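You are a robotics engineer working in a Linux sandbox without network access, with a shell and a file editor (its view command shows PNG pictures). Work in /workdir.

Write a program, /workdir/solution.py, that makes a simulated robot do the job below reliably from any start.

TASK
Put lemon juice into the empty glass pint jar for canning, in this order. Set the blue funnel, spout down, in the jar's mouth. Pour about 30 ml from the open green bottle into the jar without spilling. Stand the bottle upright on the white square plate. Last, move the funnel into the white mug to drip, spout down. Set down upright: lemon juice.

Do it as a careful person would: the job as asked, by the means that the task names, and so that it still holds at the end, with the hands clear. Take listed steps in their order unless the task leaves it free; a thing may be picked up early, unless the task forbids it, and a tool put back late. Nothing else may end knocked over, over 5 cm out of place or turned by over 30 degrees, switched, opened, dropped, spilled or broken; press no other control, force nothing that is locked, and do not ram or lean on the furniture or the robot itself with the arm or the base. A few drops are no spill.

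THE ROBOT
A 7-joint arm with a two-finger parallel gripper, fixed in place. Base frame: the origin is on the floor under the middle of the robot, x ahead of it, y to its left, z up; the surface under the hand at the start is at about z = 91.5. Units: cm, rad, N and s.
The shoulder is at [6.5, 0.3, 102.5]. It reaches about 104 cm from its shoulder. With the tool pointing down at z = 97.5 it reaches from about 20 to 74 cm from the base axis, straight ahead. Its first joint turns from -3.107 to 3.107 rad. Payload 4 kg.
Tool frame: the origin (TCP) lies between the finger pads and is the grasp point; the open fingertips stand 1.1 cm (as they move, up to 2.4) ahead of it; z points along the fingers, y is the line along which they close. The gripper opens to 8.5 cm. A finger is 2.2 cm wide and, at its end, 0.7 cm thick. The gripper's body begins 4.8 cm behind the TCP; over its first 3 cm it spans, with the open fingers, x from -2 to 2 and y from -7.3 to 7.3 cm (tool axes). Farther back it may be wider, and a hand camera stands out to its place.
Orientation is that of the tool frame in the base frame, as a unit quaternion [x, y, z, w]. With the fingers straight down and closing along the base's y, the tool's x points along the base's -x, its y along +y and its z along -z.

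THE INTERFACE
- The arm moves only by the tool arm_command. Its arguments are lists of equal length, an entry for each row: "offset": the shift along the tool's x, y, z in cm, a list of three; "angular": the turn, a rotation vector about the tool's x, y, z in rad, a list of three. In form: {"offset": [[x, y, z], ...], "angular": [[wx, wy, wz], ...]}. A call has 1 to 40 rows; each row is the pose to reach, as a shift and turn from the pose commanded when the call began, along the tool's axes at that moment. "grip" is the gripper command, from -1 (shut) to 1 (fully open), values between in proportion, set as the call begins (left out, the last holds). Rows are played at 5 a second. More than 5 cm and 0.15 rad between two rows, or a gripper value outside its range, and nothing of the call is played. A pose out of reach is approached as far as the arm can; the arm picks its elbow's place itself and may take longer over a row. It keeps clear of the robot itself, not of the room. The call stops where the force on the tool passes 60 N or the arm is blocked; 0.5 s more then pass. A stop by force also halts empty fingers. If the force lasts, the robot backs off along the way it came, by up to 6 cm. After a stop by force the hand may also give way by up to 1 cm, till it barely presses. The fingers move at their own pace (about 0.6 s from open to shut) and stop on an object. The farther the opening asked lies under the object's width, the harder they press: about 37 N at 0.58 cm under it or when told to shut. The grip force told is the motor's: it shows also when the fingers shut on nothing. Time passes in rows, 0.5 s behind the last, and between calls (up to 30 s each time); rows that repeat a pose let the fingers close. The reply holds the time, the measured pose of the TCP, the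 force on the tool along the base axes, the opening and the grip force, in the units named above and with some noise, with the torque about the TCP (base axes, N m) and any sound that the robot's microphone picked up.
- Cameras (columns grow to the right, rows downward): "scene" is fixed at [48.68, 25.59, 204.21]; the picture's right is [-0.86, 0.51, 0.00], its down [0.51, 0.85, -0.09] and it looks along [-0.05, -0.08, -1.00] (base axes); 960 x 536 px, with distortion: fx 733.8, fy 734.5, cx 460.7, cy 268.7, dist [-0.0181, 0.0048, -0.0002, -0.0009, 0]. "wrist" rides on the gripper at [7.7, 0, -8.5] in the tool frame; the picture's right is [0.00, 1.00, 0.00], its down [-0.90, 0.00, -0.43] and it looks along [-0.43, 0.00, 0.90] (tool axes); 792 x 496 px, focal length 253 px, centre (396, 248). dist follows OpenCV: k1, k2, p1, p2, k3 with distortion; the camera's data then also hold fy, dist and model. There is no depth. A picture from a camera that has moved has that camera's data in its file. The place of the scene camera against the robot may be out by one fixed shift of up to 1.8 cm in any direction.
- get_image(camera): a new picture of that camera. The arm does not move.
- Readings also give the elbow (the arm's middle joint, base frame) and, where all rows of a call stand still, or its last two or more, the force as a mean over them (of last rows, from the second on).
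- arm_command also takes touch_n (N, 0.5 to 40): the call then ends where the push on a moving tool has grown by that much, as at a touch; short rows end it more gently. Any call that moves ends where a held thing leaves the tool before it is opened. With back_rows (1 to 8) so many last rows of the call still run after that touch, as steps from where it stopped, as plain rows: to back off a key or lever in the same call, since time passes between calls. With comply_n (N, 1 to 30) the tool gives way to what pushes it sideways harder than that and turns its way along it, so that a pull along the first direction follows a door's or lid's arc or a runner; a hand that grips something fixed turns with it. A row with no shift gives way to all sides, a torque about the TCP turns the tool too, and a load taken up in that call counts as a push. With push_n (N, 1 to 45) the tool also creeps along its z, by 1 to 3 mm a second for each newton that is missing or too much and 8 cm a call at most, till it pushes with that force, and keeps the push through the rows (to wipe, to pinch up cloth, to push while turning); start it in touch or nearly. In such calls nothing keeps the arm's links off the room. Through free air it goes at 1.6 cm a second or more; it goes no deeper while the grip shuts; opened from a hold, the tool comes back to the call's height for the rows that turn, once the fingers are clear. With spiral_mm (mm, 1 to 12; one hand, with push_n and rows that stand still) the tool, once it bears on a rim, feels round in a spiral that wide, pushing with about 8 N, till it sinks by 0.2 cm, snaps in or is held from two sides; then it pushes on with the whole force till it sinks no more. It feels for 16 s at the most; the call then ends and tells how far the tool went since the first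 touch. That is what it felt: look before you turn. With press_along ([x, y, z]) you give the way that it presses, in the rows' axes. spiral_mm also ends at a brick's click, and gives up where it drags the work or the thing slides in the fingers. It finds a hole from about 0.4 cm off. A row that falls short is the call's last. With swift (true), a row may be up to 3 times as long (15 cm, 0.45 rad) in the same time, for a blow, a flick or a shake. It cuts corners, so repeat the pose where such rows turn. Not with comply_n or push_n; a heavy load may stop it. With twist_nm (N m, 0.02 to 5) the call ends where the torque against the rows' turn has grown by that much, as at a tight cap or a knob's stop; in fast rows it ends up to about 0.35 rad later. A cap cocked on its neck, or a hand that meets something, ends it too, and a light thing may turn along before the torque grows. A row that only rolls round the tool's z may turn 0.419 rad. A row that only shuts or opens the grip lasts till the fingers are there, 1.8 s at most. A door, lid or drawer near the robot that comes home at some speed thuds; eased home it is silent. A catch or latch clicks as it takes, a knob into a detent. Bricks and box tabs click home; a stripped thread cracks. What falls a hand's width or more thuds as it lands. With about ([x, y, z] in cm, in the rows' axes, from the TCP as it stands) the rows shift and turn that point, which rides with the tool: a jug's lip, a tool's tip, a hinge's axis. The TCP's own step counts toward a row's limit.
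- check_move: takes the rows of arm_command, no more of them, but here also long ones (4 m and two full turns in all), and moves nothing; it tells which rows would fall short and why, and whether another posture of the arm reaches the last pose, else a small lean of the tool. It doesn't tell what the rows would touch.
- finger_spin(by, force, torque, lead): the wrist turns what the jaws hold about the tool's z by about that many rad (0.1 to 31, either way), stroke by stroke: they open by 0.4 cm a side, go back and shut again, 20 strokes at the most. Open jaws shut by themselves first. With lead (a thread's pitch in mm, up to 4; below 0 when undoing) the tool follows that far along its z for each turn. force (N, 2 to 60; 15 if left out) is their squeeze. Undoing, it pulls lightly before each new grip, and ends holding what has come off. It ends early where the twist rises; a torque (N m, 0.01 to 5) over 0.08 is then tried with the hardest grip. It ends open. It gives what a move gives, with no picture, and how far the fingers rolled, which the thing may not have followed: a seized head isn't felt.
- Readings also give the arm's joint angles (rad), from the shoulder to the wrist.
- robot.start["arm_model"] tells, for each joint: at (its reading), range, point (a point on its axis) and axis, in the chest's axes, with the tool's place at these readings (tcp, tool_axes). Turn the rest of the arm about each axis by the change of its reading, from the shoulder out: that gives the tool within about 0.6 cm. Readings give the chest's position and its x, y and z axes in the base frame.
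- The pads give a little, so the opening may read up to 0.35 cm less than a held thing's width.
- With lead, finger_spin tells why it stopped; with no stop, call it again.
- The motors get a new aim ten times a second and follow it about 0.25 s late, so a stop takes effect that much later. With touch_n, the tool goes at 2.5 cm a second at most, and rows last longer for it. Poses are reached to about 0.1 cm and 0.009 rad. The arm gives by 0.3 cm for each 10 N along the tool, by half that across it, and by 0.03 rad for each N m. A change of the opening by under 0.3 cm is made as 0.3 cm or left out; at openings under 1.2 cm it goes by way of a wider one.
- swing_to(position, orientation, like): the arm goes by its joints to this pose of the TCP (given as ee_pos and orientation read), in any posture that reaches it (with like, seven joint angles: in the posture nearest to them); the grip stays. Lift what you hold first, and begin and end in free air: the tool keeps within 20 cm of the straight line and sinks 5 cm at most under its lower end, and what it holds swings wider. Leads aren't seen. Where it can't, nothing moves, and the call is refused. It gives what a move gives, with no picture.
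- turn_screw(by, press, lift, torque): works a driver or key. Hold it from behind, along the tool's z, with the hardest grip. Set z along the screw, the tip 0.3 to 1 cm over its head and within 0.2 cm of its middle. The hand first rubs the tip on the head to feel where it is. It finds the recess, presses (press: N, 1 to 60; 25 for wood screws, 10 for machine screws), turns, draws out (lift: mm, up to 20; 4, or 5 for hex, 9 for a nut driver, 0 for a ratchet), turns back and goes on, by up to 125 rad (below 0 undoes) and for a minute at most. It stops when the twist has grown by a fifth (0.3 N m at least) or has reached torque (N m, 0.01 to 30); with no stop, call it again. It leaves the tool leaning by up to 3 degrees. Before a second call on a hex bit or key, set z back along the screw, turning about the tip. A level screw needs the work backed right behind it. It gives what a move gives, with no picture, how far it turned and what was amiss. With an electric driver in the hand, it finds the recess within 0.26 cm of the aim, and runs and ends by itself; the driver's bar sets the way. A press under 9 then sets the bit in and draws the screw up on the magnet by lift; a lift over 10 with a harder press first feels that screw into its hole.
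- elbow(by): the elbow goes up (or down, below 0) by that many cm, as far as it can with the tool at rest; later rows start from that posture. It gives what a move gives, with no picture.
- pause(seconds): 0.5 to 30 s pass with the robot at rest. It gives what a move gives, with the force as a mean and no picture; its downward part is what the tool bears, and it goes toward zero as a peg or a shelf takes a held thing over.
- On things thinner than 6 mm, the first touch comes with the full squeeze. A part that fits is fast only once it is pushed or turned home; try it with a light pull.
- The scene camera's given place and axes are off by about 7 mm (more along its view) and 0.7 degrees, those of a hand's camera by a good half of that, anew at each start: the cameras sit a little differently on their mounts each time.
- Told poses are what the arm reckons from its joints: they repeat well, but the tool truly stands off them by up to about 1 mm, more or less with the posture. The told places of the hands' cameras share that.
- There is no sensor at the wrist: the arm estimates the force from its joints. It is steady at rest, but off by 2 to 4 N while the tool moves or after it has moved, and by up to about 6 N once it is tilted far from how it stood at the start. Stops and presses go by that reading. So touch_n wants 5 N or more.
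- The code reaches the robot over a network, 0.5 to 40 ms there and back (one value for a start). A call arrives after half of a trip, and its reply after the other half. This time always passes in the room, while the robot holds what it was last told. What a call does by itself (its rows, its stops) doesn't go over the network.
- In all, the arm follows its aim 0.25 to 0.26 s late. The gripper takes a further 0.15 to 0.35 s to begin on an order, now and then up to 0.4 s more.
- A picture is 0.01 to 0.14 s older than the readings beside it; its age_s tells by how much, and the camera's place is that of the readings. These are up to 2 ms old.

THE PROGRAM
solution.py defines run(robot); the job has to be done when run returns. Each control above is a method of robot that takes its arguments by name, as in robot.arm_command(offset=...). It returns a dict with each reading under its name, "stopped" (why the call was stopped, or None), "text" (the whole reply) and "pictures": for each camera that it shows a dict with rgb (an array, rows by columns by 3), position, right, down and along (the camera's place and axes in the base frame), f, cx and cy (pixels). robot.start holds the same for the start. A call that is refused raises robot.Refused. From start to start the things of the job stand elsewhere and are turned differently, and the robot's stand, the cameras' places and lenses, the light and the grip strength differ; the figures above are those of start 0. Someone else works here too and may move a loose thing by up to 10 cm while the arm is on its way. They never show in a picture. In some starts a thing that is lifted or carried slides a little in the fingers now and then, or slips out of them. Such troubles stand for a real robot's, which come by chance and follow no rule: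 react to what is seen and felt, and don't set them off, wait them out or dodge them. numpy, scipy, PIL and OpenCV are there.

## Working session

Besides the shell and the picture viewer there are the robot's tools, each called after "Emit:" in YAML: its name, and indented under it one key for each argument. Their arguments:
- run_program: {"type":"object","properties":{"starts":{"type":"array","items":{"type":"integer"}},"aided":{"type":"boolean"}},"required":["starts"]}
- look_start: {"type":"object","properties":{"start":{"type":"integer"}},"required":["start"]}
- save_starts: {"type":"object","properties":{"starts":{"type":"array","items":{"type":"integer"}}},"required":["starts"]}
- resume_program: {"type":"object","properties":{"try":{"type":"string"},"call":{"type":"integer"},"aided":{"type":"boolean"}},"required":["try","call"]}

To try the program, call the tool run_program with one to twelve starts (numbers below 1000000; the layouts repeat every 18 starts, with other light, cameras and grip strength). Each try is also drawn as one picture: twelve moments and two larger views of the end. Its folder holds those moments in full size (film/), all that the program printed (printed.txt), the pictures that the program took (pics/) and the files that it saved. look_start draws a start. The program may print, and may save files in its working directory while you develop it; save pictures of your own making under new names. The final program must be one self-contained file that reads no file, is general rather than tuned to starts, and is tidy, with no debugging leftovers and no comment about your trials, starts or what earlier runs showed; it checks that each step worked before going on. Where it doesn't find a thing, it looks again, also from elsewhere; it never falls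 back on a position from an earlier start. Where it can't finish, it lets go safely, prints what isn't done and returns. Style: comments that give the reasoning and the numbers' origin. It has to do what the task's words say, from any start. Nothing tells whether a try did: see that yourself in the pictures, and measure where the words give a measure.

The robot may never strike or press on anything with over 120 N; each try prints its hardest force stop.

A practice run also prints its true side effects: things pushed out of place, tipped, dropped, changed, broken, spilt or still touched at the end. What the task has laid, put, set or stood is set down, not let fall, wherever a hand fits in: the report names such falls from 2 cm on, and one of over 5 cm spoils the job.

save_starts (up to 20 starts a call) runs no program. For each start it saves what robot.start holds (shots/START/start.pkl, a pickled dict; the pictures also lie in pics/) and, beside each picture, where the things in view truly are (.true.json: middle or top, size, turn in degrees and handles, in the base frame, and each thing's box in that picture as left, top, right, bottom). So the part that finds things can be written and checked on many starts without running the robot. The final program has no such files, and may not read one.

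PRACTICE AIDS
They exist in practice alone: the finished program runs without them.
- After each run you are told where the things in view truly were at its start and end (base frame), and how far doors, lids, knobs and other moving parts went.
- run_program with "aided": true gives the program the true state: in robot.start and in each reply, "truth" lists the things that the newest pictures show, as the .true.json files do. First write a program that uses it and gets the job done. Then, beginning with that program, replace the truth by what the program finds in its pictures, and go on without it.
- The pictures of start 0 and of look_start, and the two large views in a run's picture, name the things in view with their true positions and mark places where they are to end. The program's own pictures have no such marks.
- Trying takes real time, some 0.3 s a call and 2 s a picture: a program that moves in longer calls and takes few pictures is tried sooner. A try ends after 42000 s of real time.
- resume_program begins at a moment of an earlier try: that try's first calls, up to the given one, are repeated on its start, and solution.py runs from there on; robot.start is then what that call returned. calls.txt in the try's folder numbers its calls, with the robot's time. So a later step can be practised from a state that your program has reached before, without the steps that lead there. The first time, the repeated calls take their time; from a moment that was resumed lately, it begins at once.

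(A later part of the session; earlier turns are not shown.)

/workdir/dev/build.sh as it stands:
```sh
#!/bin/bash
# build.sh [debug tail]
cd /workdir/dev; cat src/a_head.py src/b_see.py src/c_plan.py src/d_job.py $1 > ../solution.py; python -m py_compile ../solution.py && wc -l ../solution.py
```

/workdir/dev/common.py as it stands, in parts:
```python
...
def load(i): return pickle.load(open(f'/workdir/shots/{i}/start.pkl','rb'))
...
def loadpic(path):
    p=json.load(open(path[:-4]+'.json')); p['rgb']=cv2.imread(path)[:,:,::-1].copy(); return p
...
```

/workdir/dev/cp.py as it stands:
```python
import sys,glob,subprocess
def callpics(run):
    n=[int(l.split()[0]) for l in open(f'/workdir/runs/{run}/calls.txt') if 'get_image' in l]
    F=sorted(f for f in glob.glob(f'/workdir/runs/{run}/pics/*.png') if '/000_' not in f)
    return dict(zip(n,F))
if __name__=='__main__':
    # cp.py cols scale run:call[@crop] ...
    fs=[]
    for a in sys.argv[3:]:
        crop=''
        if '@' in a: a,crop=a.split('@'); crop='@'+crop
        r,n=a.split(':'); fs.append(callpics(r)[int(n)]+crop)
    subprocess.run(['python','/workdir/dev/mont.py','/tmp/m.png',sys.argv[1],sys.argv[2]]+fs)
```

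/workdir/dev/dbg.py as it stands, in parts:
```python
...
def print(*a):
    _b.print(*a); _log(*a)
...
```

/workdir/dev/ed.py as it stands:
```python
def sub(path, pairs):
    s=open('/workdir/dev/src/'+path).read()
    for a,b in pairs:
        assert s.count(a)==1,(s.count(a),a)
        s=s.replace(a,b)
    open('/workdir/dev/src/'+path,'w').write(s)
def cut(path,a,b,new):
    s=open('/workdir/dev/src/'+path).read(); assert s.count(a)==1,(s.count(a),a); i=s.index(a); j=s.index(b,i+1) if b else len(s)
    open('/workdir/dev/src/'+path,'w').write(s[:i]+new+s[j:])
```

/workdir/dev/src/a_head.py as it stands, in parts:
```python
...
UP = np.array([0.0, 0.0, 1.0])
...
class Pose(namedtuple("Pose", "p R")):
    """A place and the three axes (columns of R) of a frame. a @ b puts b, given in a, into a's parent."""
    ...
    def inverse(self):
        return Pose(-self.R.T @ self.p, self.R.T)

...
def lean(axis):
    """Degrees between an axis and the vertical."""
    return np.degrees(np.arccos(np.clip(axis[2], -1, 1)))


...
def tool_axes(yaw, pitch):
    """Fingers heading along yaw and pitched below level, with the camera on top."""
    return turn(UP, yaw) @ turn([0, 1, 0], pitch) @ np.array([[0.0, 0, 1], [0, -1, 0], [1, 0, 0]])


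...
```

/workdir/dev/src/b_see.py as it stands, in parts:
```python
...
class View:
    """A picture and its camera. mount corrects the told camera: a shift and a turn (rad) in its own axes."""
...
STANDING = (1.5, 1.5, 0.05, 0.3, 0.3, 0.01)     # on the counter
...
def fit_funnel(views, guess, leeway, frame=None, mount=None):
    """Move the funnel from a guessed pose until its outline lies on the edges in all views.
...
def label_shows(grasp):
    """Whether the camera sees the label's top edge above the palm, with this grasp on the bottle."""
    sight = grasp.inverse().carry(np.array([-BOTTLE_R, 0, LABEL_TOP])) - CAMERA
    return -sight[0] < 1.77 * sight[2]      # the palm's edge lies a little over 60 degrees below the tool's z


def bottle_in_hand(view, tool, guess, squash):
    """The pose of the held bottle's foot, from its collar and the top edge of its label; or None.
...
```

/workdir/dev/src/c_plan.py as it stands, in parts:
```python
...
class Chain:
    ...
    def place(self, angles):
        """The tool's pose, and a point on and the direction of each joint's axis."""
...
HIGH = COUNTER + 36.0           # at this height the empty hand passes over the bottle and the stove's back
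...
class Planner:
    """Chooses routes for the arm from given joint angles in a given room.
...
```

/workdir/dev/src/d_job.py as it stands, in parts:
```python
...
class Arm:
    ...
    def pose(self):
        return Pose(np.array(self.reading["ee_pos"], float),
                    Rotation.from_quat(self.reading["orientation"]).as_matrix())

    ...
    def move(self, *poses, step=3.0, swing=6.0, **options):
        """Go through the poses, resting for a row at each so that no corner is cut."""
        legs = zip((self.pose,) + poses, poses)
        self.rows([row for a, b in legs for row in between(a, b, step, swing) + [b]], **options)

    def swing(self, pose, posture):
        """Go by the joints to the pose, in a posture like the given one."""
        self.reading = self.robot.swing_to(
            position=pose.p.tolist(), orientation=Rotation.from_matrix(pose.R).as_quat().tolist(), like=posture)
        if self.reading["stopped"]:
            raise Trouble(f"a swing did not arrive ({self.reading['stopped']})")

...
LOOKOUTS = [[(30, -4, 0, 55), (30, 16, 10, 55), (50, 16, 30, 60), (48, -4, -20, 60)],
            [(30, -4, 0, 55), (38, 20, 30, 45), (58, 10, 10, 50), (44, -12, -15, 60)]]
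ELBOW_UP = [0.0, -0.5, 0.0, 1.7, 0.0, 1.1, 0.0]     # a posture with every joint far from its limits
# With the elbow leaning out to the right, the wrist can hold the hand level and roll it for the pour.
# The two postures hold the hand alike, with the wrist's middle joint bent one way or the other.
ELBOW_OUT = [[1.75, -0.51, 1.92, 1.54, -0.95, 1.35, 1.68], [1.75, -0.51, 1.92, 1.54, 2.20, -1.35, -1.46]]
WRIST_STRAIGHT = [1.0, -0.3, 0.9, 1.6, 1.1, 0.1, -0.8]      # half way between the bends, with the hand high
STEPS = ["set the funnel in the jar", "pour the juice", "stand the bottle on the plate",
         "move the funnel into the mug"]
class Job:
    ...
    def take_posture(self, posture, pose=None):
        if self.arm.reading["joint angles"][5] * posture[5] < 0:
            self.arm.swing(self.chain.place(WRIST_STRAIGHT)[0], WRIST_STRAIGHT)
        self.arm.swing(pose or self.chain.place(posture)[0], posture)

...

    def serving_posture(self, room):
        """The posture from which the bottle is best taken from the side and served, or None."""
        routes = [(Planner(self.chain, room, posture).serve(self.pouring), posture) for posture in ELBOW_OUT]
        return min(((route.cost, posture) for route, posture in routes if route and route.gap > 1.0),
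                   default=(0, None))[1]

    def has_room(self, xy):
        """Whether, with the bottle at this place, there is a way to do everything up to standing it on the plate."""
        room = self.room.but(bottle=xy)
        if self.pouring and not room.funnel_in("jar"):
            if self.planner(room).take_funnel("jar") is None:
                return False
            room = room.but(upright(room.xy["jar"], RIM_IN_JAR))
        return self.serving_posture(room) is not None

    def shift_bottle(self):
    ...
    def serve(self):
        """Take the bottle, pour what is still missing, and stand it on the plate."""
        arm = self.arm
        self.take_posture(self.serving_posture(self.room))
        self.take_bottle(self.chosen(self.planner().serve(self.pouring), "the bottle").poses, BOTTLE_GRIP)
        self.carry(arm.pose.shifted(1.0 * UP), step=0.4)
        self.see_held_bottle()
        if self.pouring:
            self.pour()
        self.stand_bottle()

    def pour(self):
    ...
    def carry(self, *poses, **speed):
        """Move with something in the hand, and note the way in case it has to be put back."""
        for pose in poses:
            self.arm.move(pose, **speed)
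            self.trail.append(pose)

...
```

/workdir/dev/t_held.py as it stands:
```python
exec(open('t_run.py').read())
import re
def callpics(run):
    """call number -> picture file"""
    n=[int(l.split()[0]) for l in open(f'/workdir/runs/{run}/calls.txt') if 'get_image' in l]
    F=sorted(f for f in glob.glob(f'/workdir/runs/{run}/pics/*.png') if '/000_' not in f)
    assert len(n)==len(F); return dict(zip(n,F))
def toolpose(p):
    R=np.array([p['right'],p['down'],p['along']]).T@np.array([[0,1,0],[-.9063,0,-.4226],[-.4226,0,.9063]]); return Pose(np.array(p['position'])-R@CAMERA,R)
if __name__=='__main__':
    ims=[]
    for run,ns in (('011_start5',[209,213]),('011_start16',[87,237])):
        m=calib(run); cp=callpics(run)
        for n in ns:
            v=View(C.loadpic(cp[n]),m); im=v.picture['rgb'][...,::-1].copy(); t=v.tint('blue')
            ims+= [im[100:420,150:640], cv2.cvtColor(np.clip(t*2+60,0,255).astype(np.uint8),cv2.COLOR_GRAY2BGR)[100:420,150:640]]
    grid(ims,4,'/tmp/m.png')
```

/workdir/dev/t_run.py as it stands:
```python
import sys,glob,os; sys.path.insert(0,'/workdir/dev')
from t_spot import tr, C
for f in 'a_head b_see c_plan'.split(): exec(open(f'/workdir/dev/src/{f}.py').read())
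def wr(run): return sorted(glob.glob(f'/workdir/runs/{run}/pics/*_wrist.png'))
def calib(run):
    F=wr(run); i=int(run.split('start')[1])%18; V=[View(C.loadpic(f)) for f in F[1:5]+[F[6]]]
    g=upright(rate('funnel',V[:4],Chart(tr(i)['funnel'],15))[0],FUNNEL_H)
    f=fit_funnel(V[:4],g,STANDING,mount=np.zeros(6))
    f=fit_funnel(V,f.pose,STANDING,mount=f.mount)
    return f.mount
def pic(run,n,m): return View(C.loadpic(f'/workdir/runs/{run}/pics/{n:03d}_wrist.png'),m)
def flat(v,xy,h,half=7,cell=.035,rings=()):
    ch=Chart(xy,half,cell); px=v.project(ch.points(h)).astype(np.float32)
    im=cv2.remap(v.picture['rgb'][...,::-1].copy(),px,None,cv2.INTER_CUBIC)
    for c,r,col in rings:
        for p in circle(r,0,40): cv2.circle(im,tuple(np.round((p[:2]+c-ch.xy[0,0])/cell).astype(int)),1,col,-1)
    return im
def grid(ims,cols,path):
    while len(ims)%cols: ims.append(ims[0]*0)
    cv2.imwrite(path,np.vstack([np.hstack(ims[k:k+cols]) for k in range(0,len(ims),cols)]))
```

```bash
cd /workdir/dev; cat > e11.py <<'EOF'
from ed import *
sub('d_job.py', [
('''# With the elbow leaning out to the right, the wrist can hold the hand level and roll it for the pour.
# The two postures hold the hand alike, with the wrist's middle joint bent one way or the other.
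ELBOW_OUT = [[1.75, -0.51, 1.92, 1.54, -0.95, 1.35, 1.68], [1.75, -0.51, 1.92, 1.54, 2.20, -1.35, -1.46]]
WRIST_STRAIGHT = [1.0, -0.3, 0.9, 1.6, 1.1, 0.1, -0.8]      # half way between the bends, with the hand high
''','''# With the elbow out to the right and the wrist bent the other way, the level hand can roll to both sides.
ELBOW_OUT = [1.75, -0.51, 1.92, 1.54, 2.2, -1.35, -1.46]
WRIST_STRAIGHT = [1.0, -0.3, 0.9, 1.6, 1.1, 0.1, -0.8]      # half way between the two, with the hand high
'''),
('''        return self.serving_posture(room) is not None
''','''        route = Planner(self.chain, room, ELBOW_OUT).serve(self.pouring)
        return route is not None and route.gap > 1.0
'''),
('self.take_posture(self.serving_posture(self.room))','self.take_posture(ELBOW_OUT)'),
])
cut('d_job.py','    def serving_posture','    def has_room','')
EOF
python e11.py; sed -i 's/^_wrap(Job, "serving_posture".*/_wrap(Job, "has_room", lambda j, r, *a: _log(_h(j), "has_room", r, a[0], f"real{_time.time() - _t0:.0f}"))/' dbg.py; ./build.sh dbg.py
cat > t_tilt.py <<'EOF'
exec(open('t_held.py').read().split("if __name__")[0])
import re
for run,fp in (('013_start0',[52.77,18.67,108.0]),('013_start2',[51.29,14.55,108.0]),('013_start10',[49.76,15.92,108.0]),('013_start17',[50.5,27.39,108.0])):
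    cp=callpics(run); m=np.load(f'/tmp/mount_{run}.npy'); print(run)
    log=open(f'/workdir/runs/{run}/log.txt').read().split('\n')
    ns=[(int(l.split()[0][1:]),float(re.search(r' o(\S+)',l).group(1)),l) for l in log if 'held b' in l][:9]
    if run=='013_start10': ns.append((97,7.03,''))
    G=Pose(15.3*UP,tool_axes(0,5))
    for n,o,l in ns:
        v=View(C.loadpic(cp[n]),m); tool=toolpose(v.picture)
        b=bottle_in_hand(v,tool,tool@G.inverse(),o/7.8)
        if b is None: print(n,None); continue
        g=b.inverse()@tool; s=f'{n} {b.carry(12.2*UP).round(2)} g{g.p.round(2)} pitch {np.degrees(np.arcsin(-g.R[2,2])):.1f} shows {label_shows(g)} {l[l.find(" T["):][:32]}'
        if lean(b.R[:,2])>50:
            f=fit_funnel([v],Pose(np.array(fp),np.eye(3)),STANDING); s+=f' funnel {(f.pose.p-fp).round(2)} {f.support}'
        print(s)
EOF
python t_tilt.py
```

```text
1356 ../solution.py
013_start0
76 [ 67.25  30.31 104.56] g[ 0.25  0.1  15.23] pitch 5.0 shows False  T[67.1, 30.7, 104.5] tilt0 z[92
78 [ 67.26  30.3  104.6 ] g[ 0.25  0.1  15.23] pitch 5.0 shows False  T[67.1, 30.7, 104.5] tilt0 z[92
83 [ 65.17  16.02 116.11] g[ 0.25  0.09 15.23] pitch 5.0 shows False  T[65.1, 16.4, 116.1] tilt2 z[10
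86 [ 65.39  15.74 110.28] g[ 0.52  0.04 15.2 ] pitch 5.0 shows False  T[65.6, 16.3, 110.3] tilt73 z[1 funnel [ 0.04 -0.14  0.01] [0.96]
116 [ 67.2   30.81 104.6 ] g[-0.41  0.06 15.15] pitch 7.4 shows True  T[67.2, 30.6, 104.5] tilt0 z[92
118 [ 67.19  30.81 104.64] g[-0.41  0.07 15.15] pitch 7.4 shows True  T[67.2, 30.7, 104.6] tilt0 z[92
123 [ 65.22  16.5  116.18] g[-0.4   0.06 15.15] pitch 7.5 shows True  T[65.1, 16.4, 116.1] tilt2 z[10
126 [ 65.51  16.33 110.33] g[-0.35  0.08 15.15] pitch 5.8 shows True  T[65.5, 16.3, 110.3] tilt73 z[1 funnel [ 0.02 -0.14  0.01] [0.95]
156 [ 67.41  30.15 104.6 ] g[ 0.17  0.07 15.14] pitch 5.0 shows False  T[67.3, 30.5, 104.5] tilt1 z[92
013_start2
87 [ 63.73  28.8  104.67] g[ 0.13 -0.06 15.15] pitch 5.0 shows False  T[63.8, 29.0, 104.6] tilt0 z[92
89 [ 63.73  28.81 104.67] g[ 0.13 -0.06 15.15] pitch 5.0 shows False  T[63.8, 29.0, 104.6] tilt0 z[92
94 [ 64.    14.61 116.07] g[-0.13 -0.06 15.15] pitch 6.7 shows True  T[64.1, 14.5, 116.0] tilt2 z[10
97 [ 64.28  14.55 110.76] g[-0.1  -0.04 15.17] pitch 5.6 shows True  T[64.5, 14.5, 110.9] tilt75 z[1 funnel [-0.11 -0.28 -0.06] [1.]
138 [ 64.63  26.84 104.73] g[-0.56 -0.07 15.14] pitch 7.9 shows True  T[64.8, 26.6, 104.7] tilt0 z[92
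140 [ 64.64  26.84 104.75] g[-0.56 -0.07 15.14] pitch 8.1 shows True  T[64.8, 26.6, 104.7] tilt0 z[92
145 [ 63.8   12.37 116.09] g[-0.53 -0.06 15.15] pitch 7.2 shows True  T[63.9, 12.2, 116.0] tilt2 z[10
148 [ 64.11  12.31 110.65] g[-0.5  -0.05 15.15] pitch 6.4 shows True  T[64.3, 12.2, 110.8] tilt75 z[1 funnel [-0.14 -0.27 -0.06] [0.97]
178 [ 64.59  26.48 104.67] g[-0.45 -0.07 15.15] pitch 7.3 shows True  T[64.7, 26.3, 104.6] tilt1 z[92
013_start10
87 [ 62.93  29.78 104.8 ] g[-0.28  0.01 14.96] pitch 8.0 shows True  T[62.9, 29.8, 104.6] tilt1 z[92
89 [ 62.92  29.79 104.8 ] g[-0.27  0.01 14.96] pitch 7.9 shows True  T[62.9, 29.8, 104.6] tilt1 z[92
94 [ 62.43  16.06 116.17] g[-0.27  0.02 14.96] pitch 7.6 shows True  T[62.4, 16.1, 116.0] tilt2 z[10
127 [ 63.08  29.46 104.79] g[-0.43  0.02 15.01] pitch 7.8 shows True  T[63.0, 29.5, 104.6] tilt0 z[92
129 [ 63.08  29.47 104.82] g[-0.43  0.03 15.01] pitch 7.8 shows True  T[63.0, 29.5, 104.6] tilt0 z[92
134 [ 62.38  13.91 116.05] g[-0.43  0.03 15.01] pitch 7.6 shows True  T[62.3, 13.9, 115.9] tilt2 z[10
167 [ 63.23  28.93 104.76] g[-0.4   0.03 15.03] pitch 8.1 shows True  T[63.2, 28.9, 104.5] tilt0 z[92
169 [ 63.25  28.93 104.79] g[-0.39  0.03 15.03] pitch 8.1 shows True  T[63.2, 28.9, 104.6] tilt0 z[92
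174 [ 62.23  13.8  116.1 ] g[-0.38  0.03 15.04] pitch 7.3 shows True  T[62.2, 13.8, 115.9] tilt2 z[10
97 [ 62.62  15.85 110.62] g[-0.24  0.02 14.98] pitch 6.5 shows True  funnel [-0.28 -0.11 -0.04] [0.97]
013_start17
67 [ 63.43  21.48 103.74] g[ 0.    0.06 16.32] pitch 5.0 shows False  T[63.5, 21.8, 103.7] tilt0 z[91
69 [ 63.42  21.43 103.74] g[ 0.02  0.06 16.31] pitch 5.0 shows False  T[63.5, 21.8, 103.7] tilt0 z[91
74 [ 62.35  22.65 116.13] g[-0.09  0.07 16.34] pitch 5.0 shows False  T[62.5, 22.9, 116.1] tilt2 z[10
77 [ 62.43  22.43 110.8 ] g[ 0.2   0.07 16.33] pitch 5.0 shows False  T[62.9, 22.7, 110.8] tilt75 z[1 funnel [-0.19 -0.08 -0.03] [0.96]
83 [ 62.03  21.74 115.08] g[ 1.23  0.08 17.38] pitch 5.0 shows False  T[62.4, 22.6, 115.0] tilt1 z[10
114 [ 63.6   21.98 104.65] g[-0.6   0.06 15.15] pitch 7.8 shows True  T[63.6, 21.7, 104.6] tilt0 z[92
116 [ 63.59  22.   104.66] g[-0.6   0.06 15.15] pitch 7.9 shows True  T[63.6, 21.8, 104.6] tilt0 z[92
121 [ 60.05  22.21 116.01] g[-0.59  0.06 15.16] pitch 7.2 shows True  T[60.0, 22.0, 116.0] tilt2 z[10
125 [ 70.34  -1.46 107.23] g[-0.59  0.06 15.15] pitch 7.7 shows True  T[70.3, -1.6, 107.2] tilt1 z[94
```

```bash
cd /workdir/dev; diff <(sed -n '/^def collar_in/,/^def juice_level/p' ../runs/010_start14/solution.py) <(sed -n '/^def collar_in/,/^def juice_level/p' src/b_see.py) | head -70; grep -n "^COLLAR_R\|^LABEL_TOP\|^FUNNEL_R" ../runs/010_start14/solution.py; grep -h "held b" ../runs/011_start1[36]/printed.txt ../runs/011_start[05]/printed.txt | cut -c1-140 | head -30
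```

```text
19,20c19,22
<     found = []
<     _, _, blobs, _ = cv2.connectedComponentsWithStats((tint > 0.35 * (view.tint("grey") + 15)).astype(np.uint8))
---
>     # A sheen can cut the collar in two, so gaps of a quarter of its width are closed.
>     bridge = np.ones((1, 2 * int(np.ptp(ends(guess.p)[:2]) / 8) + 1))
>     yellow = cv2.morphologyEx((tint > 0.35 * (view.tint("grey") + 15)).astype(np.uint8), cv2.MORPH_CLOSE, bridge)
>     blobs, found = cv2.connectedComponentsWithStats(yellow)[2], []
30c32,38
< def bottle_in_hand(view, guess, squash):
---
> def label_shows(grasp):
>     """Whether the camera sees the label's top edge above the palm, with this grasp on the bottle."""
>     sight = grasp.inverse().carry(np.array([-BOTTLE_R, 0, LABEL_TOP])) - CAMERA
>     return -sight[0] < 1.77 * sight[2]      # the palm's edge lies a little over 60 degrees below the tool's z
> 
> 
> def bottle_in_hand(view, tool, guess, squash):
38c46
<     edge = circle(BOTTLE_R, LABEL_TOP - COLLAR_Z) * [1, squash, 1]
---
>     edge = circle(BOTTLE_R, LABEL_TOP) * [1, squash, 1]
42c50
<         return Pose(collar, guess.R @ turn([0, 1, 0], degrees))
---
>         return Pose(collar, guess.R @ turn([0, 1, 0], degrees)) @ Pose(-COLLAR_Z * UP, np.eye(3))
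48,49c56,59
<     pitch = summit(contrast, np.arange(-15, 15, 0.1), least=15)
<     return None if pitch is None else pitched(pitch) @ Pose(-COLLAR_Z * UP, np.eye(3))
---
>     # Where the palm or a sheen hides the label's edge, the bottle is taken not to have turned.
>     if not label_shows(pitched(0.0).inverse() @ tool):
>         return pitched(0.0)
>     return pitched(summit(contrast, np.arange(-15, 15, 0.1), least=15) or 0.0)
20:FUNNEL_R, FUNNEL_H, SPOUT_R = 5.93, 5.75, 2.75
28:COLLAR_R, COLLAR_Z, COLLAR_H = 1.50, 22.7, 0.48     # the yellow ring on the bottle's neck
29:LABEL_TOP = 15.25
#52 held b [ 64.92  32.72 104.8 ] lean1.2 [-0.45 -0.08 15.19]  T[65.0, 32.6, 104.6] tilt0 z[92.4, 116.8]
#54 held b [ 64.95  32.69 104.82] lean0.9 [-0.44 -0.07 15.16]  T[65.0, 32.6, 104.6] tilt0 z[92.4, 116.8]
#59 held b [ 38.61  30.73 114.26] lean0.5 [-0.46 -0.1  15.19]  T[38.7, 30.6, 114.0] tilt1 z[101.7, 126.3]
#62 held b [ 38.43  30.58 113.12] lean67.6 [-0.41  0.02 15.58]  T[38.2, 30.5, 113.0] tilt68 z[103.5, 122.6]
#68 held b [ 38.57  30.91 114.06] lean3.3 [-0.46 -0.12 15.7 ]  T[38.7, 30.7, 113.8] tilt1 z[101.5, 126.1]
#104 held b [ 64.8   33.69 104.84] lean1.8 [-0.22 -0.1  15.17]  T[64.9, 33.6, 104.6] tilt0 z[92.4, 116.8]
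#108 held b [ 75.34   3.32 107.4 ] lean0.8 [-0.21 -0.12 15.12]  T[75.4, 3.2, 107.1] tilt2 z[94.8, 119.5]
#193 held b [ 48.73  31.99 104.79] lean2.6 [-0.79  0.02 15.18]  T[48.8, 31.6, 104.6] tilt1 z[92.3, 116.9]
#195 held b [ 48.73  31.88 104.86] lean1.6 [-0.72  0.02 15.11]  T[48.8, 31.6, 104.6] tilt1 z[92.3, 116.9]
#200 held b [ 50.69  26.16 114.15] lean0.2 [-0.71  0.02 15.16]  T[50.9, 25.9, 114.0] tilt2 z[101.6, 126.3]
#203 held b [ 50.84  26.17 113.39] lean68.7 [-0.74  0.03 15.1 ]  T[50.8, 25.8, 113.3] tilt69 z[104.1, 122.5]
#209 held b [ 50.77  26.06 114.08] lean0.3 [-0.72  0.01 15.17]  T[51.0, 25.8, 113.9] tilt3 z[101.5, 126.3]
#213 held b [ 70.47   3.76 106.94] lean1.7 [-0.76  0.06 15.58]  T[70.4, 3.3, 106.7] tilt3 z[94.3, 119.1]
```

Emit:
run_program:
  starts: [0,2,10,1,3,4,6,7]
  aided: true

```text
start 0: the program ran to its end; ended at 249 s after 145 calls; force stops 0; side effects: none; picture: runs/015_start0/film.png
truly, at the start (base frame, cm): canning funnel middle [47.7, 4.5, 94.4], turned 11.0 degrees; pint jar middle [52.8, 18.7, 97.9], turned -180.0 degrees; lemon juice bottle middle [52.5, 29.0, 103.7], turned 20.0 degrees; square plate middle [70.3, 3.3, 92.6], turned -86.0 degrees; mug middle [37.5, 18.9, 96.2], turned -30.0 degrees; bubble remover middle [56.7, -9.4, 91.8], turned 0.0 degrees; bottle cap middle [37.0, 30.0, 92.2], turned -90.0 degrees
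truly, at the end (base frame, cm): canning funnel middle [52.9, 18.7, 105.1], turned 26.0 degrees; pint jar middle [52.8, 18.7, 97.9], turned -180.0 degrees; lemon juice bottle middle [64.0, 33.0, 103.7], turned 20.0 degrees; square plate middle [70.3, 3.3, 92.6], turned -86.0 degrees; mug middle [37.5, 18.9, 96.2], turned -30.0 degrees; bubble remover middle [56.7, -9.4, 91.8], turned 0.0 degrees
truly, parts that move: rubber strap turns from 0 (shut) to 120 (open) degrees: 0 at the start, 0 to 0 on the way, 0 at the end
Trying again, as the bottle has been moved.
Trying again, as the funnel has been moved.
Trying again, as it found no way there; nothing moved.
Trying again, as it found no way there; nothing moved.
Trying again, as it found no way there; nothing moved.
Trying again, as it found no way there; nothing moved.
Trying again, as it found no way there; nothing moved.
Not done: pour the juice, stand the bottle on the plate, move the funnel into the mug.

start 2: the program ran to its end; ended at 245 s after 142 calls; force stops 0; side effects: none; picture: runs/015_start2/film.png
truly, at the start (base frame, cm): canning funnel middle [49.2, -4.2, 94.4], turned 34.0 degrees; pint jar middle [51.4, 14.4, 97.9], turned -128.0 degrees; lemon juice bottle middle [53.4, 27.4, 103.7], turned -121.0 degrees; square plate middle [70.3, -1.7, 92.6], turned -86.0 degrees; mug middle [35.0, -10.8, 96.2], turned 78.0 degrees; bubble remover middle [56.7, -14.4, 91.8], turned 0.0 degrees; bottle cap middle [37.0, 25.0, 92.2], turned -90.0 degrees
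truly, at the end (base frame, cm): canning funnel middle [51.3, 14.4, 105.1], turned 33.0 degrees; pint jar middle [51.4, 14.4, 97.9], turned -128.0 degrees; lemon juice bottle middle [62.7, 29.3, 103.7], turned -122.0 degrees; square plate middle [70.3, -1.7, 92.6], turned -86.0 degrees; mug middle [35.0, -10.8, 96.2], turned 78.0 degrees; bubble remover middle [56.7, -14.4, 91.8], turned 0.0 degrees
truly, parts that move: rubber strap turns from 0 (shut) to 120 (open) degrees: 0 at the start, 0 to 0 on the way, 0 at the end
Trying again, as the bottle has been moved.
Trying again, as it found no way there; nothing moved.
Trying again, as it found no way there; nothing moved.
Trying again, as it found no way there; nothing moved.
Trying again, as it found no way there; nothing moved.
Trying again, as it found no way there; nothing moved.
Trying again, as it found no way there; nothing moved.
Not done: pour the juice, stand the bottle on the plate, move the funnel into the mug.

start 10: the program ran to its end; ended at 266 s after 145 calls; force stops 0; side effects: none; picture: runs/015_start10/film.png
truly, at the start (base frame, cm): canning funnel middle [49.1, -4.6, 94.4], turned 172.0 degrees; pint jar middle [49.6, 16.1, 97.9], turned 89.0 degrees; lemon juice bottle middle [50.9, 28.1, 103.7], turned -144.0 degrees; square plate middle [70.3, -1.7, 92.6], turned -86.0 degrees; mug middle [36.4, 13.2, 96.2], turned 68.0 degrees; bubble remover middle [56.7, -14.4, 91.8], turned 0.0 degrees
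truly, at the end (base frame, cm): canning funnel middle [49.6, 16.1, 105.1], turned -161.0 degrees; pint jar middle [49.6, 16.1, 97.9], turned 89.0 degrees; lemon juice bottle middle [62.9, 30.0, 103.7], turned -144.0 degrees; square plate middle [70.3, -1.7, 92.6], turned -86.0 degrees; mug middle [36.4, 13.2, 96.2], turned 68.0 degrees; bubble remover middle [56.7, -14.4, 91.8], turned 0.0 degrees
truly, parts that move: rubber strap turns from 0 (shut) to 120 (open) degrees: 0 at the start, 0 to 0 on the way, 0 at the end
Trying again, as the bottle has been moved.
Trying again, as the bottle has been moved.
Trying again, as it found no way there; nothing moved.
Trying again, as it found no way there; nothing moved.
Trying again, as it found no way there; nothing moved.
Trying again, as it found no way there; nothing moved.
Trying again, as it found no way there; nothing moved.
Not done: pour the juice, stand the bottle on the plate, move the funnel into the mug.

start 1: the program ran to its end; ended at 182 s after 124 calls; force stops 0; side effects: none; picture: runs/015_start1/film.png
truly, at the start (base frame, cm): canning funnel middle [50.8, -5.8, 94.4], turned 175.0 degrees; pint jar middle [41.9, 8.6, 97.9], turned -168.0 degrees; lemon juice bottle middle [61.2, 12.6, 103.7], turned -116.0 degrees; square plate middle [70.3, -6.7, 92.6], turned -86.0 degrees; mug middle [32.3, -6.4, 96.2], turned -60.0 degrees; bubble remover middle [56.7, -19.4, 91.8], turned 0.0 degrees
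truly, at the end (base frame, cm): canning funnel middle [41.9, 8.6, 105.1], turned -170.0 degrees; pint jar middle [41.9, 8.6, 97.9], turned -168.0 degrees; lemon juice bottle middle [61.2, 12.6, 103.7], turned -116.0 degrees; square plate middle [70.3, -6.7, 92.6], turned -86.0 degrees; mug middle [32.3, -6.4, 96.2], turned -60.0 degrees; bubble remover middle [56.7, -19.4, 91.8], turned 0.0 degrees
truly, parts that move: rubber strap turns from 0 (shut) to 120 (open) degrees: 0 at the start, 0 to 0 on the way, 0 at the end
Trying again, as it found no way there; nothing moved.
Trying again, as the funnel was not found.
Trying again, as it found no way there; nothing moved.
Trying again, as the funnel was not found.
Trying again, as it found no way there; nothing moved.
Trying again, as the funnel was not found.
Trying again, as it found no way there; nothing moved.
Trying again, as it found no way there; nothing moved.
Not done: pour the juice, stand the bottle on the plate, move the funnel into the mug.

start 3: the program ran to its end; ended at 206 s after 127 calls; force stops 0; side effects: none; picture: runs/015_start3/film.png
truly, at the start (base frame, cm): canning funnel middle [54.6, 5.5, 94.4], turned -84.0 degrees; pint jar middle [39.9, 6.6, 97.9], turned -46.0 degrees; lemon juice bottle middle [51.0, 23.4, 103.7], turned -156.0 degrees; square plate middle [75.3, -1.7, 92.6], turned -86.0 degrees; mug middle [37.1, -11.7, 96.2], turned -151.0 degrees
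truly, at the end (base frame, cm): canning funnel middle [40.0, 6.6, 105.1], turned -85.0 degrees; pint jar middle [39.9, 6.6, 97.9], turned -46.0 degrees; lemon juice bottle middle [51.0, 23.4, 103.7], turned -156.0 degrees; square plate middle [75.3, -1.7, 92.6], turned -86.0 degrees; mug middle [37.1, -11.7, 96.2], turned -151.0 degrees; bubble remover middle [61.7, -14.4, 91.8], turned 0.0 degrees
truly, parts that move: rubber strap turns from 0 (shut) to 120 (open) degrees: 0 at the start, 0 to 0 on the way, 0 at the end
Trying again, as it found no way there; nothing moved.
Trying again, as it found no way there; nothing moved.
Trying again, as it found no way there; nothing moved.
Trying again, as it found no way there; nothing moved.
Trying again, as it found no way there; nothing moved.
Trying again, as it found no way there; nothing moved.
Trying again, as it found no way there; nothing moved.
Trying again, as it found no way there; nothing moved.
Not done: pour the juice, stand the bottle on the plate, move the funnel into the mug.

start 4: the program ran to its end; ended at 206 s after 127 calls; force stops 0; side effects: none; picture: runs/015_start4/film.png
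truly, at the start (base frame, cm): canning funnel middle [56.5, -3.0, 94.4], turned -90.0 degrees; pint jar middle [43.6, 14.8, 97.9], turned -53.0 degrees; lemon juice bottle middle [57.6, 26.5, 103.7], turned -100.0 degrees; square plate middle [75.3, -1.7, 92.6], turned -86.0 degrees; mug middle [40.6, 0.1, 96.2], turned -162.0 degrees; bottle cap middle [42.0, 25.0, 92.2], turned -90.0 degrees
truly, at the end (base frame, cm): canning funnel middle [43.6, 14.9, 105.1], turned -29.0 degrees; pint jar middle [43.6, 14.8, 97.9], turned -53.0 degrees; lemon juice bottle middle [57.6, 26.5, 103.7], turned -100.0 degrees; square plate middle [75.3, -1.7, 92.6], turned -86.0 degrees; mug middle [40.6, 0.1, 96.2], turned -162.0 degrees; bubble remover middle [61.7, -14.4, 91.8], turned 0.0 degrees
truly, parts that move: rubber strap turns from 0 (shut) to 120 (open) degrees: 0 at the start, 0 to 0 on the way, 0 at the end
Trying again, as it found no way there; nothing moved.
Trying again, as it found no way there; nothing moved.
Trying again, as it found no way there; nothing moved.
Trying again, as it found no way there; nothing moved.
Trying again, as it found no way there; nothing moved.
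Trying again, as it found no way there; nothing moved.
Trying again, as it found no way there; nothing moved.
Trying again, as it found no way there; nothing moved.
Not done: pour the juice, stand the bottle on the plate, move the funnel into the mug.

start 6: the program ran to its end; ended at 208 s after 131 calls; force stops 0; side effects: none; picture: runs/015_start6/film.png
truly, at the start (base frame, cm): canning funnel middle [48.7, -4.7, 94.4], turned 93.0 degrees; pint jar middle [32.1, 11.0, 97.9], turned 10.0 degrees; lemon juice bottle middle [51.3, 17.3, 103.7], turned -86.0 degrees; square plate middle [70.3, -1.7, 92.6], turned -86.0 degrees; mug middle [33.2, -14.5, 96.2], turned -43.0 degrees; bubble remover middle [56.7, -14.4, 91.8], turned 0.0 degrees
truly, at the end (base frame, cm): canning funnel middle [32.0, 10.9, 105.1], turned 92.0 degrees; pint jar middle [32.1, 11.0, 97.9], turned 10.0 degrees; lemon juice bottle middle [51.3, 17.3, 103.7], turned -86.0 degrees; square plate middle [70.3, -1.7, 92.6], turned -86.0 degrees; mug middle [33.2, -14.5, 96.2], turned -43.0 degrees; bubble remover middle [56.7, -14.4, 91.8], turned 0.0 degrees
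truly, parts that move: rubber strap turns from 0 (shut) to 120 (open) degrees: 0 at the start, 0 to 0 on the way, 0 at the end
Trying again, as it found no way there; nothing moved.
Trying again, as it found no way there; nothing moved.
Trying again, as it found no way there; nothing moved.
Trying again, as it found no way there; nothing moved.
Trying again, as it found no way there; nothing moved.
Trying again, as it found no way there; nothing moved.
Trying again, as it found no way there; nothing moved.
Trying again, as it found no way there; nothing moved.
Not done: pour the juice, stand the bottle on the plate, move the funnel into the mug.

start 7: the program ran to its end; ended at 212 s after 130 calls; force stops 0; side effects: none; picture: runs/015_start7/film.png
truly, at the start (base frame, cm): canning funnel middle [48.4, -5.7, 94.4], turned -91.0 degrees; pint jar middle [39.7, 10.2, 97.9], turned 44.0 degrees; lemon juice bottle middle [55.3, 21.5, 103.7], turned -139.0 degrees; square plate middle [70.3, -6.7, 92.6], turned -86.0 degrees; mug middle [36.3, -16.3, 96.2], turned 98.0 degrees; bubble remover middle [56.7, -19.4, 91.8], turned 0.0 degrees
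truly, at the end (base frame, cm): canning funnel middle [39.8, 10.2, 105.1], turned -92.0 degrees; pint jar middle [39.7, 10.2, 97.9], turned 44.0 degrees; lemon juice bottle middle [55.3, 21.5, 103.7], turned -139.0 degrees; square plate middle [70.3, -6.7, 92.6], turned -86.0 degrees; mug middle [36.3, -16.3, 96.2], turned 98.0 degrees; bubble remover middle [56.7, -19.4, 91.8], turned 0.0 degrees
truly, parts that move: rubber strap turns from 0 (shut) to 120 (open) degrees: 0 at the start, 0 to 0 on the way, 0 at the end
Trying again, as the funnel has been moved.
Trying again, as it found no way there; nothing moved.
Trying again, as it found no way there; nothing moved.
Trying again, as it found no way there; nothing moved.
Trying again, as it found no way there; nothing moved.
Trying again, as it found no way there; nothing moved.
Trying again, as it found no way there; nothing moved.
Trying again, as it found no way there; nothing moved.
Not done: pour the juice, stand the bottle on the plate, move the funnel into the mug.
```

```bash
cd /workdir/runs; grep -v "^   supp" 015_start1/log.txt | sed -n 1,24p | cut -c1-180; for s in 0 2 10 7; do echo == $s; grep -B5 -A3 "been moved" 015_start$s/log.txt | cut -c1-180; done; grep -B2 "not found" 015_start1/log.txt | cut -c1-150
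```

```text
#3 t11 swing [0.037, -0.492, 0.141, 1.477, 0.0, 1.548, 0.108]
#11 t18 survey real29 f[50.79 -5.82 97.25] l0.2 bottle[61.12 12.63] plate[70.43 -6.57] berries[ 89.74 -12.04] mug[31.49 -4.91] jar[41.78  8.75] st30.8
#11 t18 has_room True [61.12 12.63] real41
route the funnel: gap3.8 cost2.4 
#13 t32 funnel [50.77 -5.63 94.42] lean0.2  T[50.8, -5.8, 94.4] tilt0 z[91.5, 97.3]
#15 t34 funnel [50.75 -5.55 94.44] lean0.1  T[50.8, -5.8, 94.4] tilt0 z[91.5, 97.3]
#20 t41 held f [50.8  -5.76 95.97] lean0.3 [-2.46 -4.45 -0.58]  T[50.8, -5.8, 96.0] tilt1 z[93.0, 98.9]
route the jar: gap3.8 cost1.6 
#24 t48 held f [ 36.85  20.41 112.62] lean1.6 [-2.66 -4.81  0.06]  T[36.9, 20.5, 112.5] tilt2 z[109.4, 115.6]
mouth [41.76  8.49] -> [41.85  8.47] cam [ 42.42   8.47 123.46]
#27 t53 held f [ 41.85   8.47 108.85] lean0.4 [-2.7  -4.82  0.1 ]  T[41.9, 8.5, 108.8] tilt0 z[105.8, 111.7]
  #29 STOP stopped in row 13: the force on the tool changed by as much as was ask [40.46, 3.14, 108.09] [1.0, -1.7, -0.5]
#29 lower 1.0410673780540947
#31 t61 seated [41.85  8.47]  T[41.9, 8.6, 97.9] tilt0 z[91.5, 104.3]
#34 t69 swing [0.026, -0.497, 0.14, 1.484, -0.005, 1.541, 0.117]
#42 t76 survey real154 f[ 41.87   8.59 108.06] l0.1 bottle[61.18 12.58] plate[70.33 -6.51] berries[ 89.57 -12.15] mug[31.48 -4.91] jar[41.87  8.59] st30.8
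#42 t76 has_room True [61.18 12.58] real159
Trying again, as it found no way there; nothing moved.
#45 t86 swing [0.033, -0.497, 0.141, 1.48, 0.0, 1.543, 0.113]
Trying again, as the funnel was not found.
#56 t96 swing [0.028, -0.496, 0.138, 1.478, -0.002, 1.545, 0.115]
#64 t103 survey real219 f[ 41.87   8.59 108.01] l0.2 bottle[61.17 12.57] plate[70.33 -6.5 ] berries[ 89.57 -12.15] mug[31.48 -4.91] jar[41.87  8.59] st30.8
#64 t103 has_room True [61.17 12.57] real224
Trying again, as it found no way there; nothing moved.
== 0
   support [1. 1. 1. 1.]
#11 t19 survey real32 f[47.65  4.59 97.26] l0.2 bottle[52.45 29.09] plate[70.21  3.55] berries[88.82 -1.4 ] mug[35.86 19.71] jar[52.6  18.92] st40.8
#11 t19 has_room False [52.45 29.09] real37
#11 t19 has_room True [63.95 33.09] real48
#13 t34 bottle [52.31 28.7 ]  T[52.5, 29.0, 103.7] tilt0 z[91.5, 115.8]
Trying again, as the bottle has been moved.
#18 t44 swing [0.023, -0.494, 0.138, 1.478, -0.005, 1.545, 0.117]
   support [1.   0.44 1.   0.82]
#26 t51 survey real93 f[47.68  4.63 97.25] l0.1 bottle[52.47 29.08] plate[70.23  3.69] berries[87.77 -1.18] mug[35.9  19.88] jar[52.64 18.93] st40.8
--
#50 t98 has_room True [63.97 33.13] real204
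route the funnel: gap4.1 cost2.1 
   support [1.]
#52 t110 funnel [47.83  4.56 94.38] lean0.1  T[47.7, 4.5, 94.4] tilt0 z[91.5, 97.3]
   support [0.1]
Trying again, as the funnel has been moved.
#57 t120 swing [0.028, -0.494, 0.136, 1.477, 0.002, 1.548, 0.115]
   support [1.   0.92 0.46 1.  ]
#65 t127 survey real300 f[50.39 -4.42 97.26] l0.2 bottle[63.8  33.14] plate[70.19  3.65] berries[88.79 -1.21] mug[35.81 19.74] jar[52.55 18.94] st40.8
== 2
   support [1.   0.52 0.6  1.  ]
#11 t20 survey real29 f[49.14 -4.24 97.26] l0.3 bottle[53.39 27.35] plate[70.3  -1.67] berries[89.22 -7.02] mug[ 34.58 -12.52] jar[51.22 14.69] st36.0
#11 t20 has_room False [53.39 27.35] real33
#11 t20 has_room True [63.39 28.35] real47
#13 t35 bottle [53.11 27.11]  T[53.4, 27.4, 103.7] tilt0 z[91.5, 115.8]
Trying again, as the bottle has been moved.
#18 t45 swing [0.033, -0.496, 0.145, 1.482, -0.002, 1.541, 0.117]
   support [1.   0.22 0.96 1.  ]
#26 t51 survey real92 f[49.12 -4.53 97.25] l0.2 bottle[53.47 27.06] plate[70.28 -1.84] berries[88.96 -7.18] mug[ 34.67 -12.88] jar[51.36 14.18] st36.0
== 10
   support [1.   0.48 0.57 1.  ]
#11 t19 survey real30 f[49.15 -4.8  97.26] l0.3 bottle[50.84 27.87] plate[70.58 -1.81] berries[89.43 -7.22] mug[35.9  11.24] jar[49.65 16.16] st36.4
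#11 t19 has_room False [50.84 27.87] real36
#11 t19 has_room True [62.84 28.87] real46
#13 t35 bottle [50.56 27.68]  T[50.9, 28.1, 103.7] tilt0 z[91.5, 115.8]
Trying again, as the bottle has been moved.
#18 t44 swing [0.037, -0.496, 0.147, 1.478, -0.002, 1.545, 0.115]
   support [0.85 0.24 1.   1.  ]
#26 t50 survey real87 f[49.15 -4.85 97.25] l0.2 bottle[50.98 27.81] plate[70.48 -1.69] berries[88.86 -7.17] mug[35.91 11.17] jar[49.51 15.92] st36.4
#26 t50 has_room False [50.98 27.81] real89
#26 t50 has_room True [62.48 28.81] real96
#28 t64 bottle [50.84 27.54]  T[50.9, 28.1, 103.7] tilt0 z[91.5, 115.8]
Trying again, as the bottle has been moved.
#33 t73 swing [0.024, -0.496, 0.136, 1.48, -0.002, 1.545, 0.117]
   support [0.91 0.5  0.57 1.  ]
#41 t81 survey real137 f[49.19 -4.77 97.26] l0.2 bottle[50.86 27.93] plate[70.61 -1.73] berries[89.09 -7.02] mug[35.91 11.26] jar[49.56 16.22] st36.4
== 7
#11 t18 has_room True [55.35 21.43] real34
route the funnel: gap2.5 cost4.1 
   support [1.]
#13 t32 funnel [48.54 -5.67 94.33] lean0.2  T[48.4, -5.7, 94.4] tilt0 z[91.5, 97.3]
   support [0.06]
Trying again, as the funnel has been moved.
#18 t42 swing [0.037, -0.494, 0.136, 1.477, 0.009, 1.548, 0.103]
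   support [1.   0.53 1.   0.85]
#26 t48 survey real99 f[49.29  3.59 97.25] l0.1 bottle[55.38 21.61] plate[70.48 -6.24] berries[ 89.17 -11.6 ] mug[ 36.87 -17.99] jar[40.24 10.4 ] st31.2
#45 t86 swing [0.033, -0.497, 0.141, 1.48, 0.0, 1.543, 0.113]
   support [1.   0.6  0.5  0.53]
Trying again, as the funnel was not found.
--
#67 t113 swing [0.033, -0.496, 0.136, 1.48, 0.003, 1.546, 0.113]
   support [1.   0.6  0.5  0.54]
Trying again, as the funnel was not found.
--
#89 t141 swing [0.031, -0.497, 0.138, 1.48, 0.002, 1.543, 0.108]
   support [1.   0.59 0.51 0.53]
Trying again, as the funnel was not found.
```

```bash
cd /workdir/dev; cat > /tmp/tail.py <<'EOF'

def run(robot):
    np.set_printoptions(precision=2, suppress=True, linewidth=200)
    job = Job(robot); arm = job.arm; ch = job.chain
    L = [Pose(np.array([x, y, HIGH + 4.0]), tool_axes(yaw, pitch)) for x, y, yaw, pitch in LOOKOUTS[0]]
    def go(q, pose=None, name=""):
        t = arm.reading["time"]
        try:
            arm.swing(pose or ch.place(np.array(q))[0], list(map(float, q)))
            print(name, "ok", round(arm.reading["time"] - t), np.array(q), "->", np.array(arm.reading["joint angles"]), arm.pose.p); return True
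        except Exception as e:
            print(name, "NO", np.array(q), str(e)[:40]); return False
    def home():
        go(ELBOW_UP, L[0], "home"); arm.move(*L[1:], step=4.0)
    B = np.array(ELBOW_OUT)
    for n in (3, 4, 5):
        home()
        q0 = np.array(arm.reading["joint angles"])
        for q in np.linspace(q0, B, n + 1)[1:]: go(q, name=f"  n{n}")
    home()
    go(B, name="direct")
    home()
    go([1.75, -0.51, 1.92, 1.54, -0.95, 1.35, 1.68], name="A")
    go(B, name="A->B")
    home()
EOF
cat src/a_head.py src/b_see.py src/c_plan.py src/d_job.py /tmp/tail.py > ../solution.py; python cp.py 3 1 015_start0:15 015_start2:15 015_start10:15 013_start0:15 015_start10:30 015_start1:47
```

```text
(no output)
```

Emit:
run_program:
  starts: [1]
  aided: true

```text
start 1: the program ran to its end; ended at 161 s after 27 calls; force stops 0; side effects: none; picture: runs/016_start1/film.png
truly, at the start (base frame, cm): canning funnel middle [50.8, -5.8, 94.4], turned 175.0 degrees; pint jar middle [41.9, 8.6, 97.9], turned -168.0 degrees; lemon juice bottle middle [61.2, 12.6, 103.7], turned -116.0 degrees; square plate middle [70.3, -6.7, 92.6], turned -86.0 degrees; mug middle [32.3, -6.4, 96.2], turned -60.0 degrees; bubble remover middle [56.7, -19.4, 91.8], turned 0.0 degrees
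truly, at the end (base frame, cm): canning funnel middle [50.8, -5.8, 94.4], turned 175.0 degrees; pint jar middle [41.9, 8.6, 97.9], turned -168.0 degrees; lemon juice bottle middle [61.2, 12.6, 103.7], turned -116.0 degrees; square plate middle [70.3, -6.7, 92.6], turned -86.0 degrees; mug middle [32.3, -6.4, 96.2], turned -60.0 degrees; bubble remover middle [56.7, -19.4, 91.8], turned 0.0 degrees
  0.   1.1  0. ] -> [ 0.03 -0.49  0.14  1.48  0.    1.55  0.11] [ 29.98  -4.01 131.48]
  n3 ok 4 [ 0.81 -0.19  0.82  1.28  0.87  0.57 -0.72] -> [ 0.77 -0.18  0.81  1.27  0.83  0.57 -0.7 ] [ 58.03 -20.35 155.89]
  n3 NO [ 1.28 -0.35  1.37  1.41  1.54 -0.39 -1.09] it found no way there; nothing moved
  n3 ok 6 [ 1.75 -0.51  1.92  1.54  2.2  -1.35 -1.46] -> [ 1.74 -0.53  1.88  1.54  2.23 -1.33 -1.48] [ 52.14   5.33 129.98]
home ok 9 [ 0.  -0.5  0.   1.7  0.   1.1  0. ] -> [ 0.04 -0.49  0.14  1.48  0.01  1.55  0.1 ] [ 30.02  -3.98 131.51]
  n4 ok 3 [ 0.7  -0.15  0.7   1.25  0.7   0.81 -0.63] -> [ 0.63 -0.14  0.65  1.24  0.66  0.81 -0.61] [ 56.98 -18.61 149.68]
  n4 ok 3 [ 1.05 -0.27  1.11  1.34  1.2   0.09 -0.91] -> [ 1.01 -0.25  1.1   1.35  1.08  0.07 -0.82] [ 59.92 -19.09 162.51]
  n4 ok 3 [ 1.4  -0.39  1.51  1.44  1.7  -0.63 -1.18] -> [ 1.4  -0.39  1.51  1.45  1.7  -0.62 -1.18] [ 61.96  -6.73 154.43]
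  n4 ok 3 [ 1.75 -0.51  1.92  1.54  2.2  -1.35 -1.46] -> [ 1.73 -0.53  1.88  1.55  2.22 -1.33 -1.47] [ 52.08   5.3  129.98]
home ok 11 [ 0.  -0.5  0.   1.7  0.   1.1  0. ] -> [ 0.03 -0.5   0.13  1.48  0.01  1.54  0.11] [ 29.98  -3.96 131.55]
  n5 ok 2 [ 0.62 -0.12  0.62  1.22  0.6   0.96 -0.57] -> [ 0.52 -0.11  0.55  1.22  0.56  0.95 -0.55] [ 56.03 -16.64 145.78]
  n5 ok 2 [ 0.9  -0.22  0.94  1.3   1.    0.38 -0.79] -> [ 0.85 -0.21  0.92  1.3   0.94  0.36 -0.76] [ 58.75 -20.87 159.41]
  n5 ok 3 [ 1.19 -0.32  1.27  1.38  1.4  -0.19 -1.02] -> [ 1.08 -0.23  1.3   1.38  1.4  -0.3  -1.12] [ 61.11 -15.22 162.2 ]
  n5 ok 2 [ 1.47 -0.41  1.59  1.46  1.8  -0.77 -1.24] -> [ 1.47 -0.42  1.58  1.46  1.81 -0.76 -1.24] [ 61.41  -3.78 150.41]
  n5 ok 2 [ 1.75 -0.51  1.92  1.54  2.2  -1.35 -1.46] -> [ 1.74 -0.53  1.88  1.55  2.22 -1.32 -1.47] [ 52.15   5.34 129.95]
home ok 10 [ 0.  -0.5  0.   1.7  0.   1.1  0. ] -> [ 0.04 -0.49  0.14  1.48  0.01  1.55  0.11] [ 30.02  -4.   131.57]
direct ok 9 [ 1.75 -0.51  1.92  1.54  2.2  -1.35 -1.46] -> [ 1.74 -0.53  1.89  1.54  2.22 -1.33 -1.48] [ 52.16   5.35 130.04]
home ok 9 [ 0.  -0.5  0.   1.7  0.   1.1  0. ] -> [ 0.03 -0.49  0.14  1.48  0.    1.55  0.11] [ 30.01  -3.98 131.54]
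A ok 7 [ 1.75 -0.51  1.92  1.54 -0.95  1.35  1.68] -> [ 1.75 -0.5   1.94  1.54 -0.96  1.36  1.69] [ 52.18   5.38 130.32]
A->B ok 17 [ 1.75 -0.51  1.92  1.54  2.2  -1.35 -1.46] -> [ 1.74 -0.53  1.87  1.54  2.23 -1.32 -1.48] [ 52.17   5.34 130.01]
home ok 13 [ 0.  -0.5  0.   1.7  0.   1.1  0. ] -> [ 0.03 -0.5   0.14  1.48  0.    1.54  0.11] [ 30.    -3.97 131.5 ]
```

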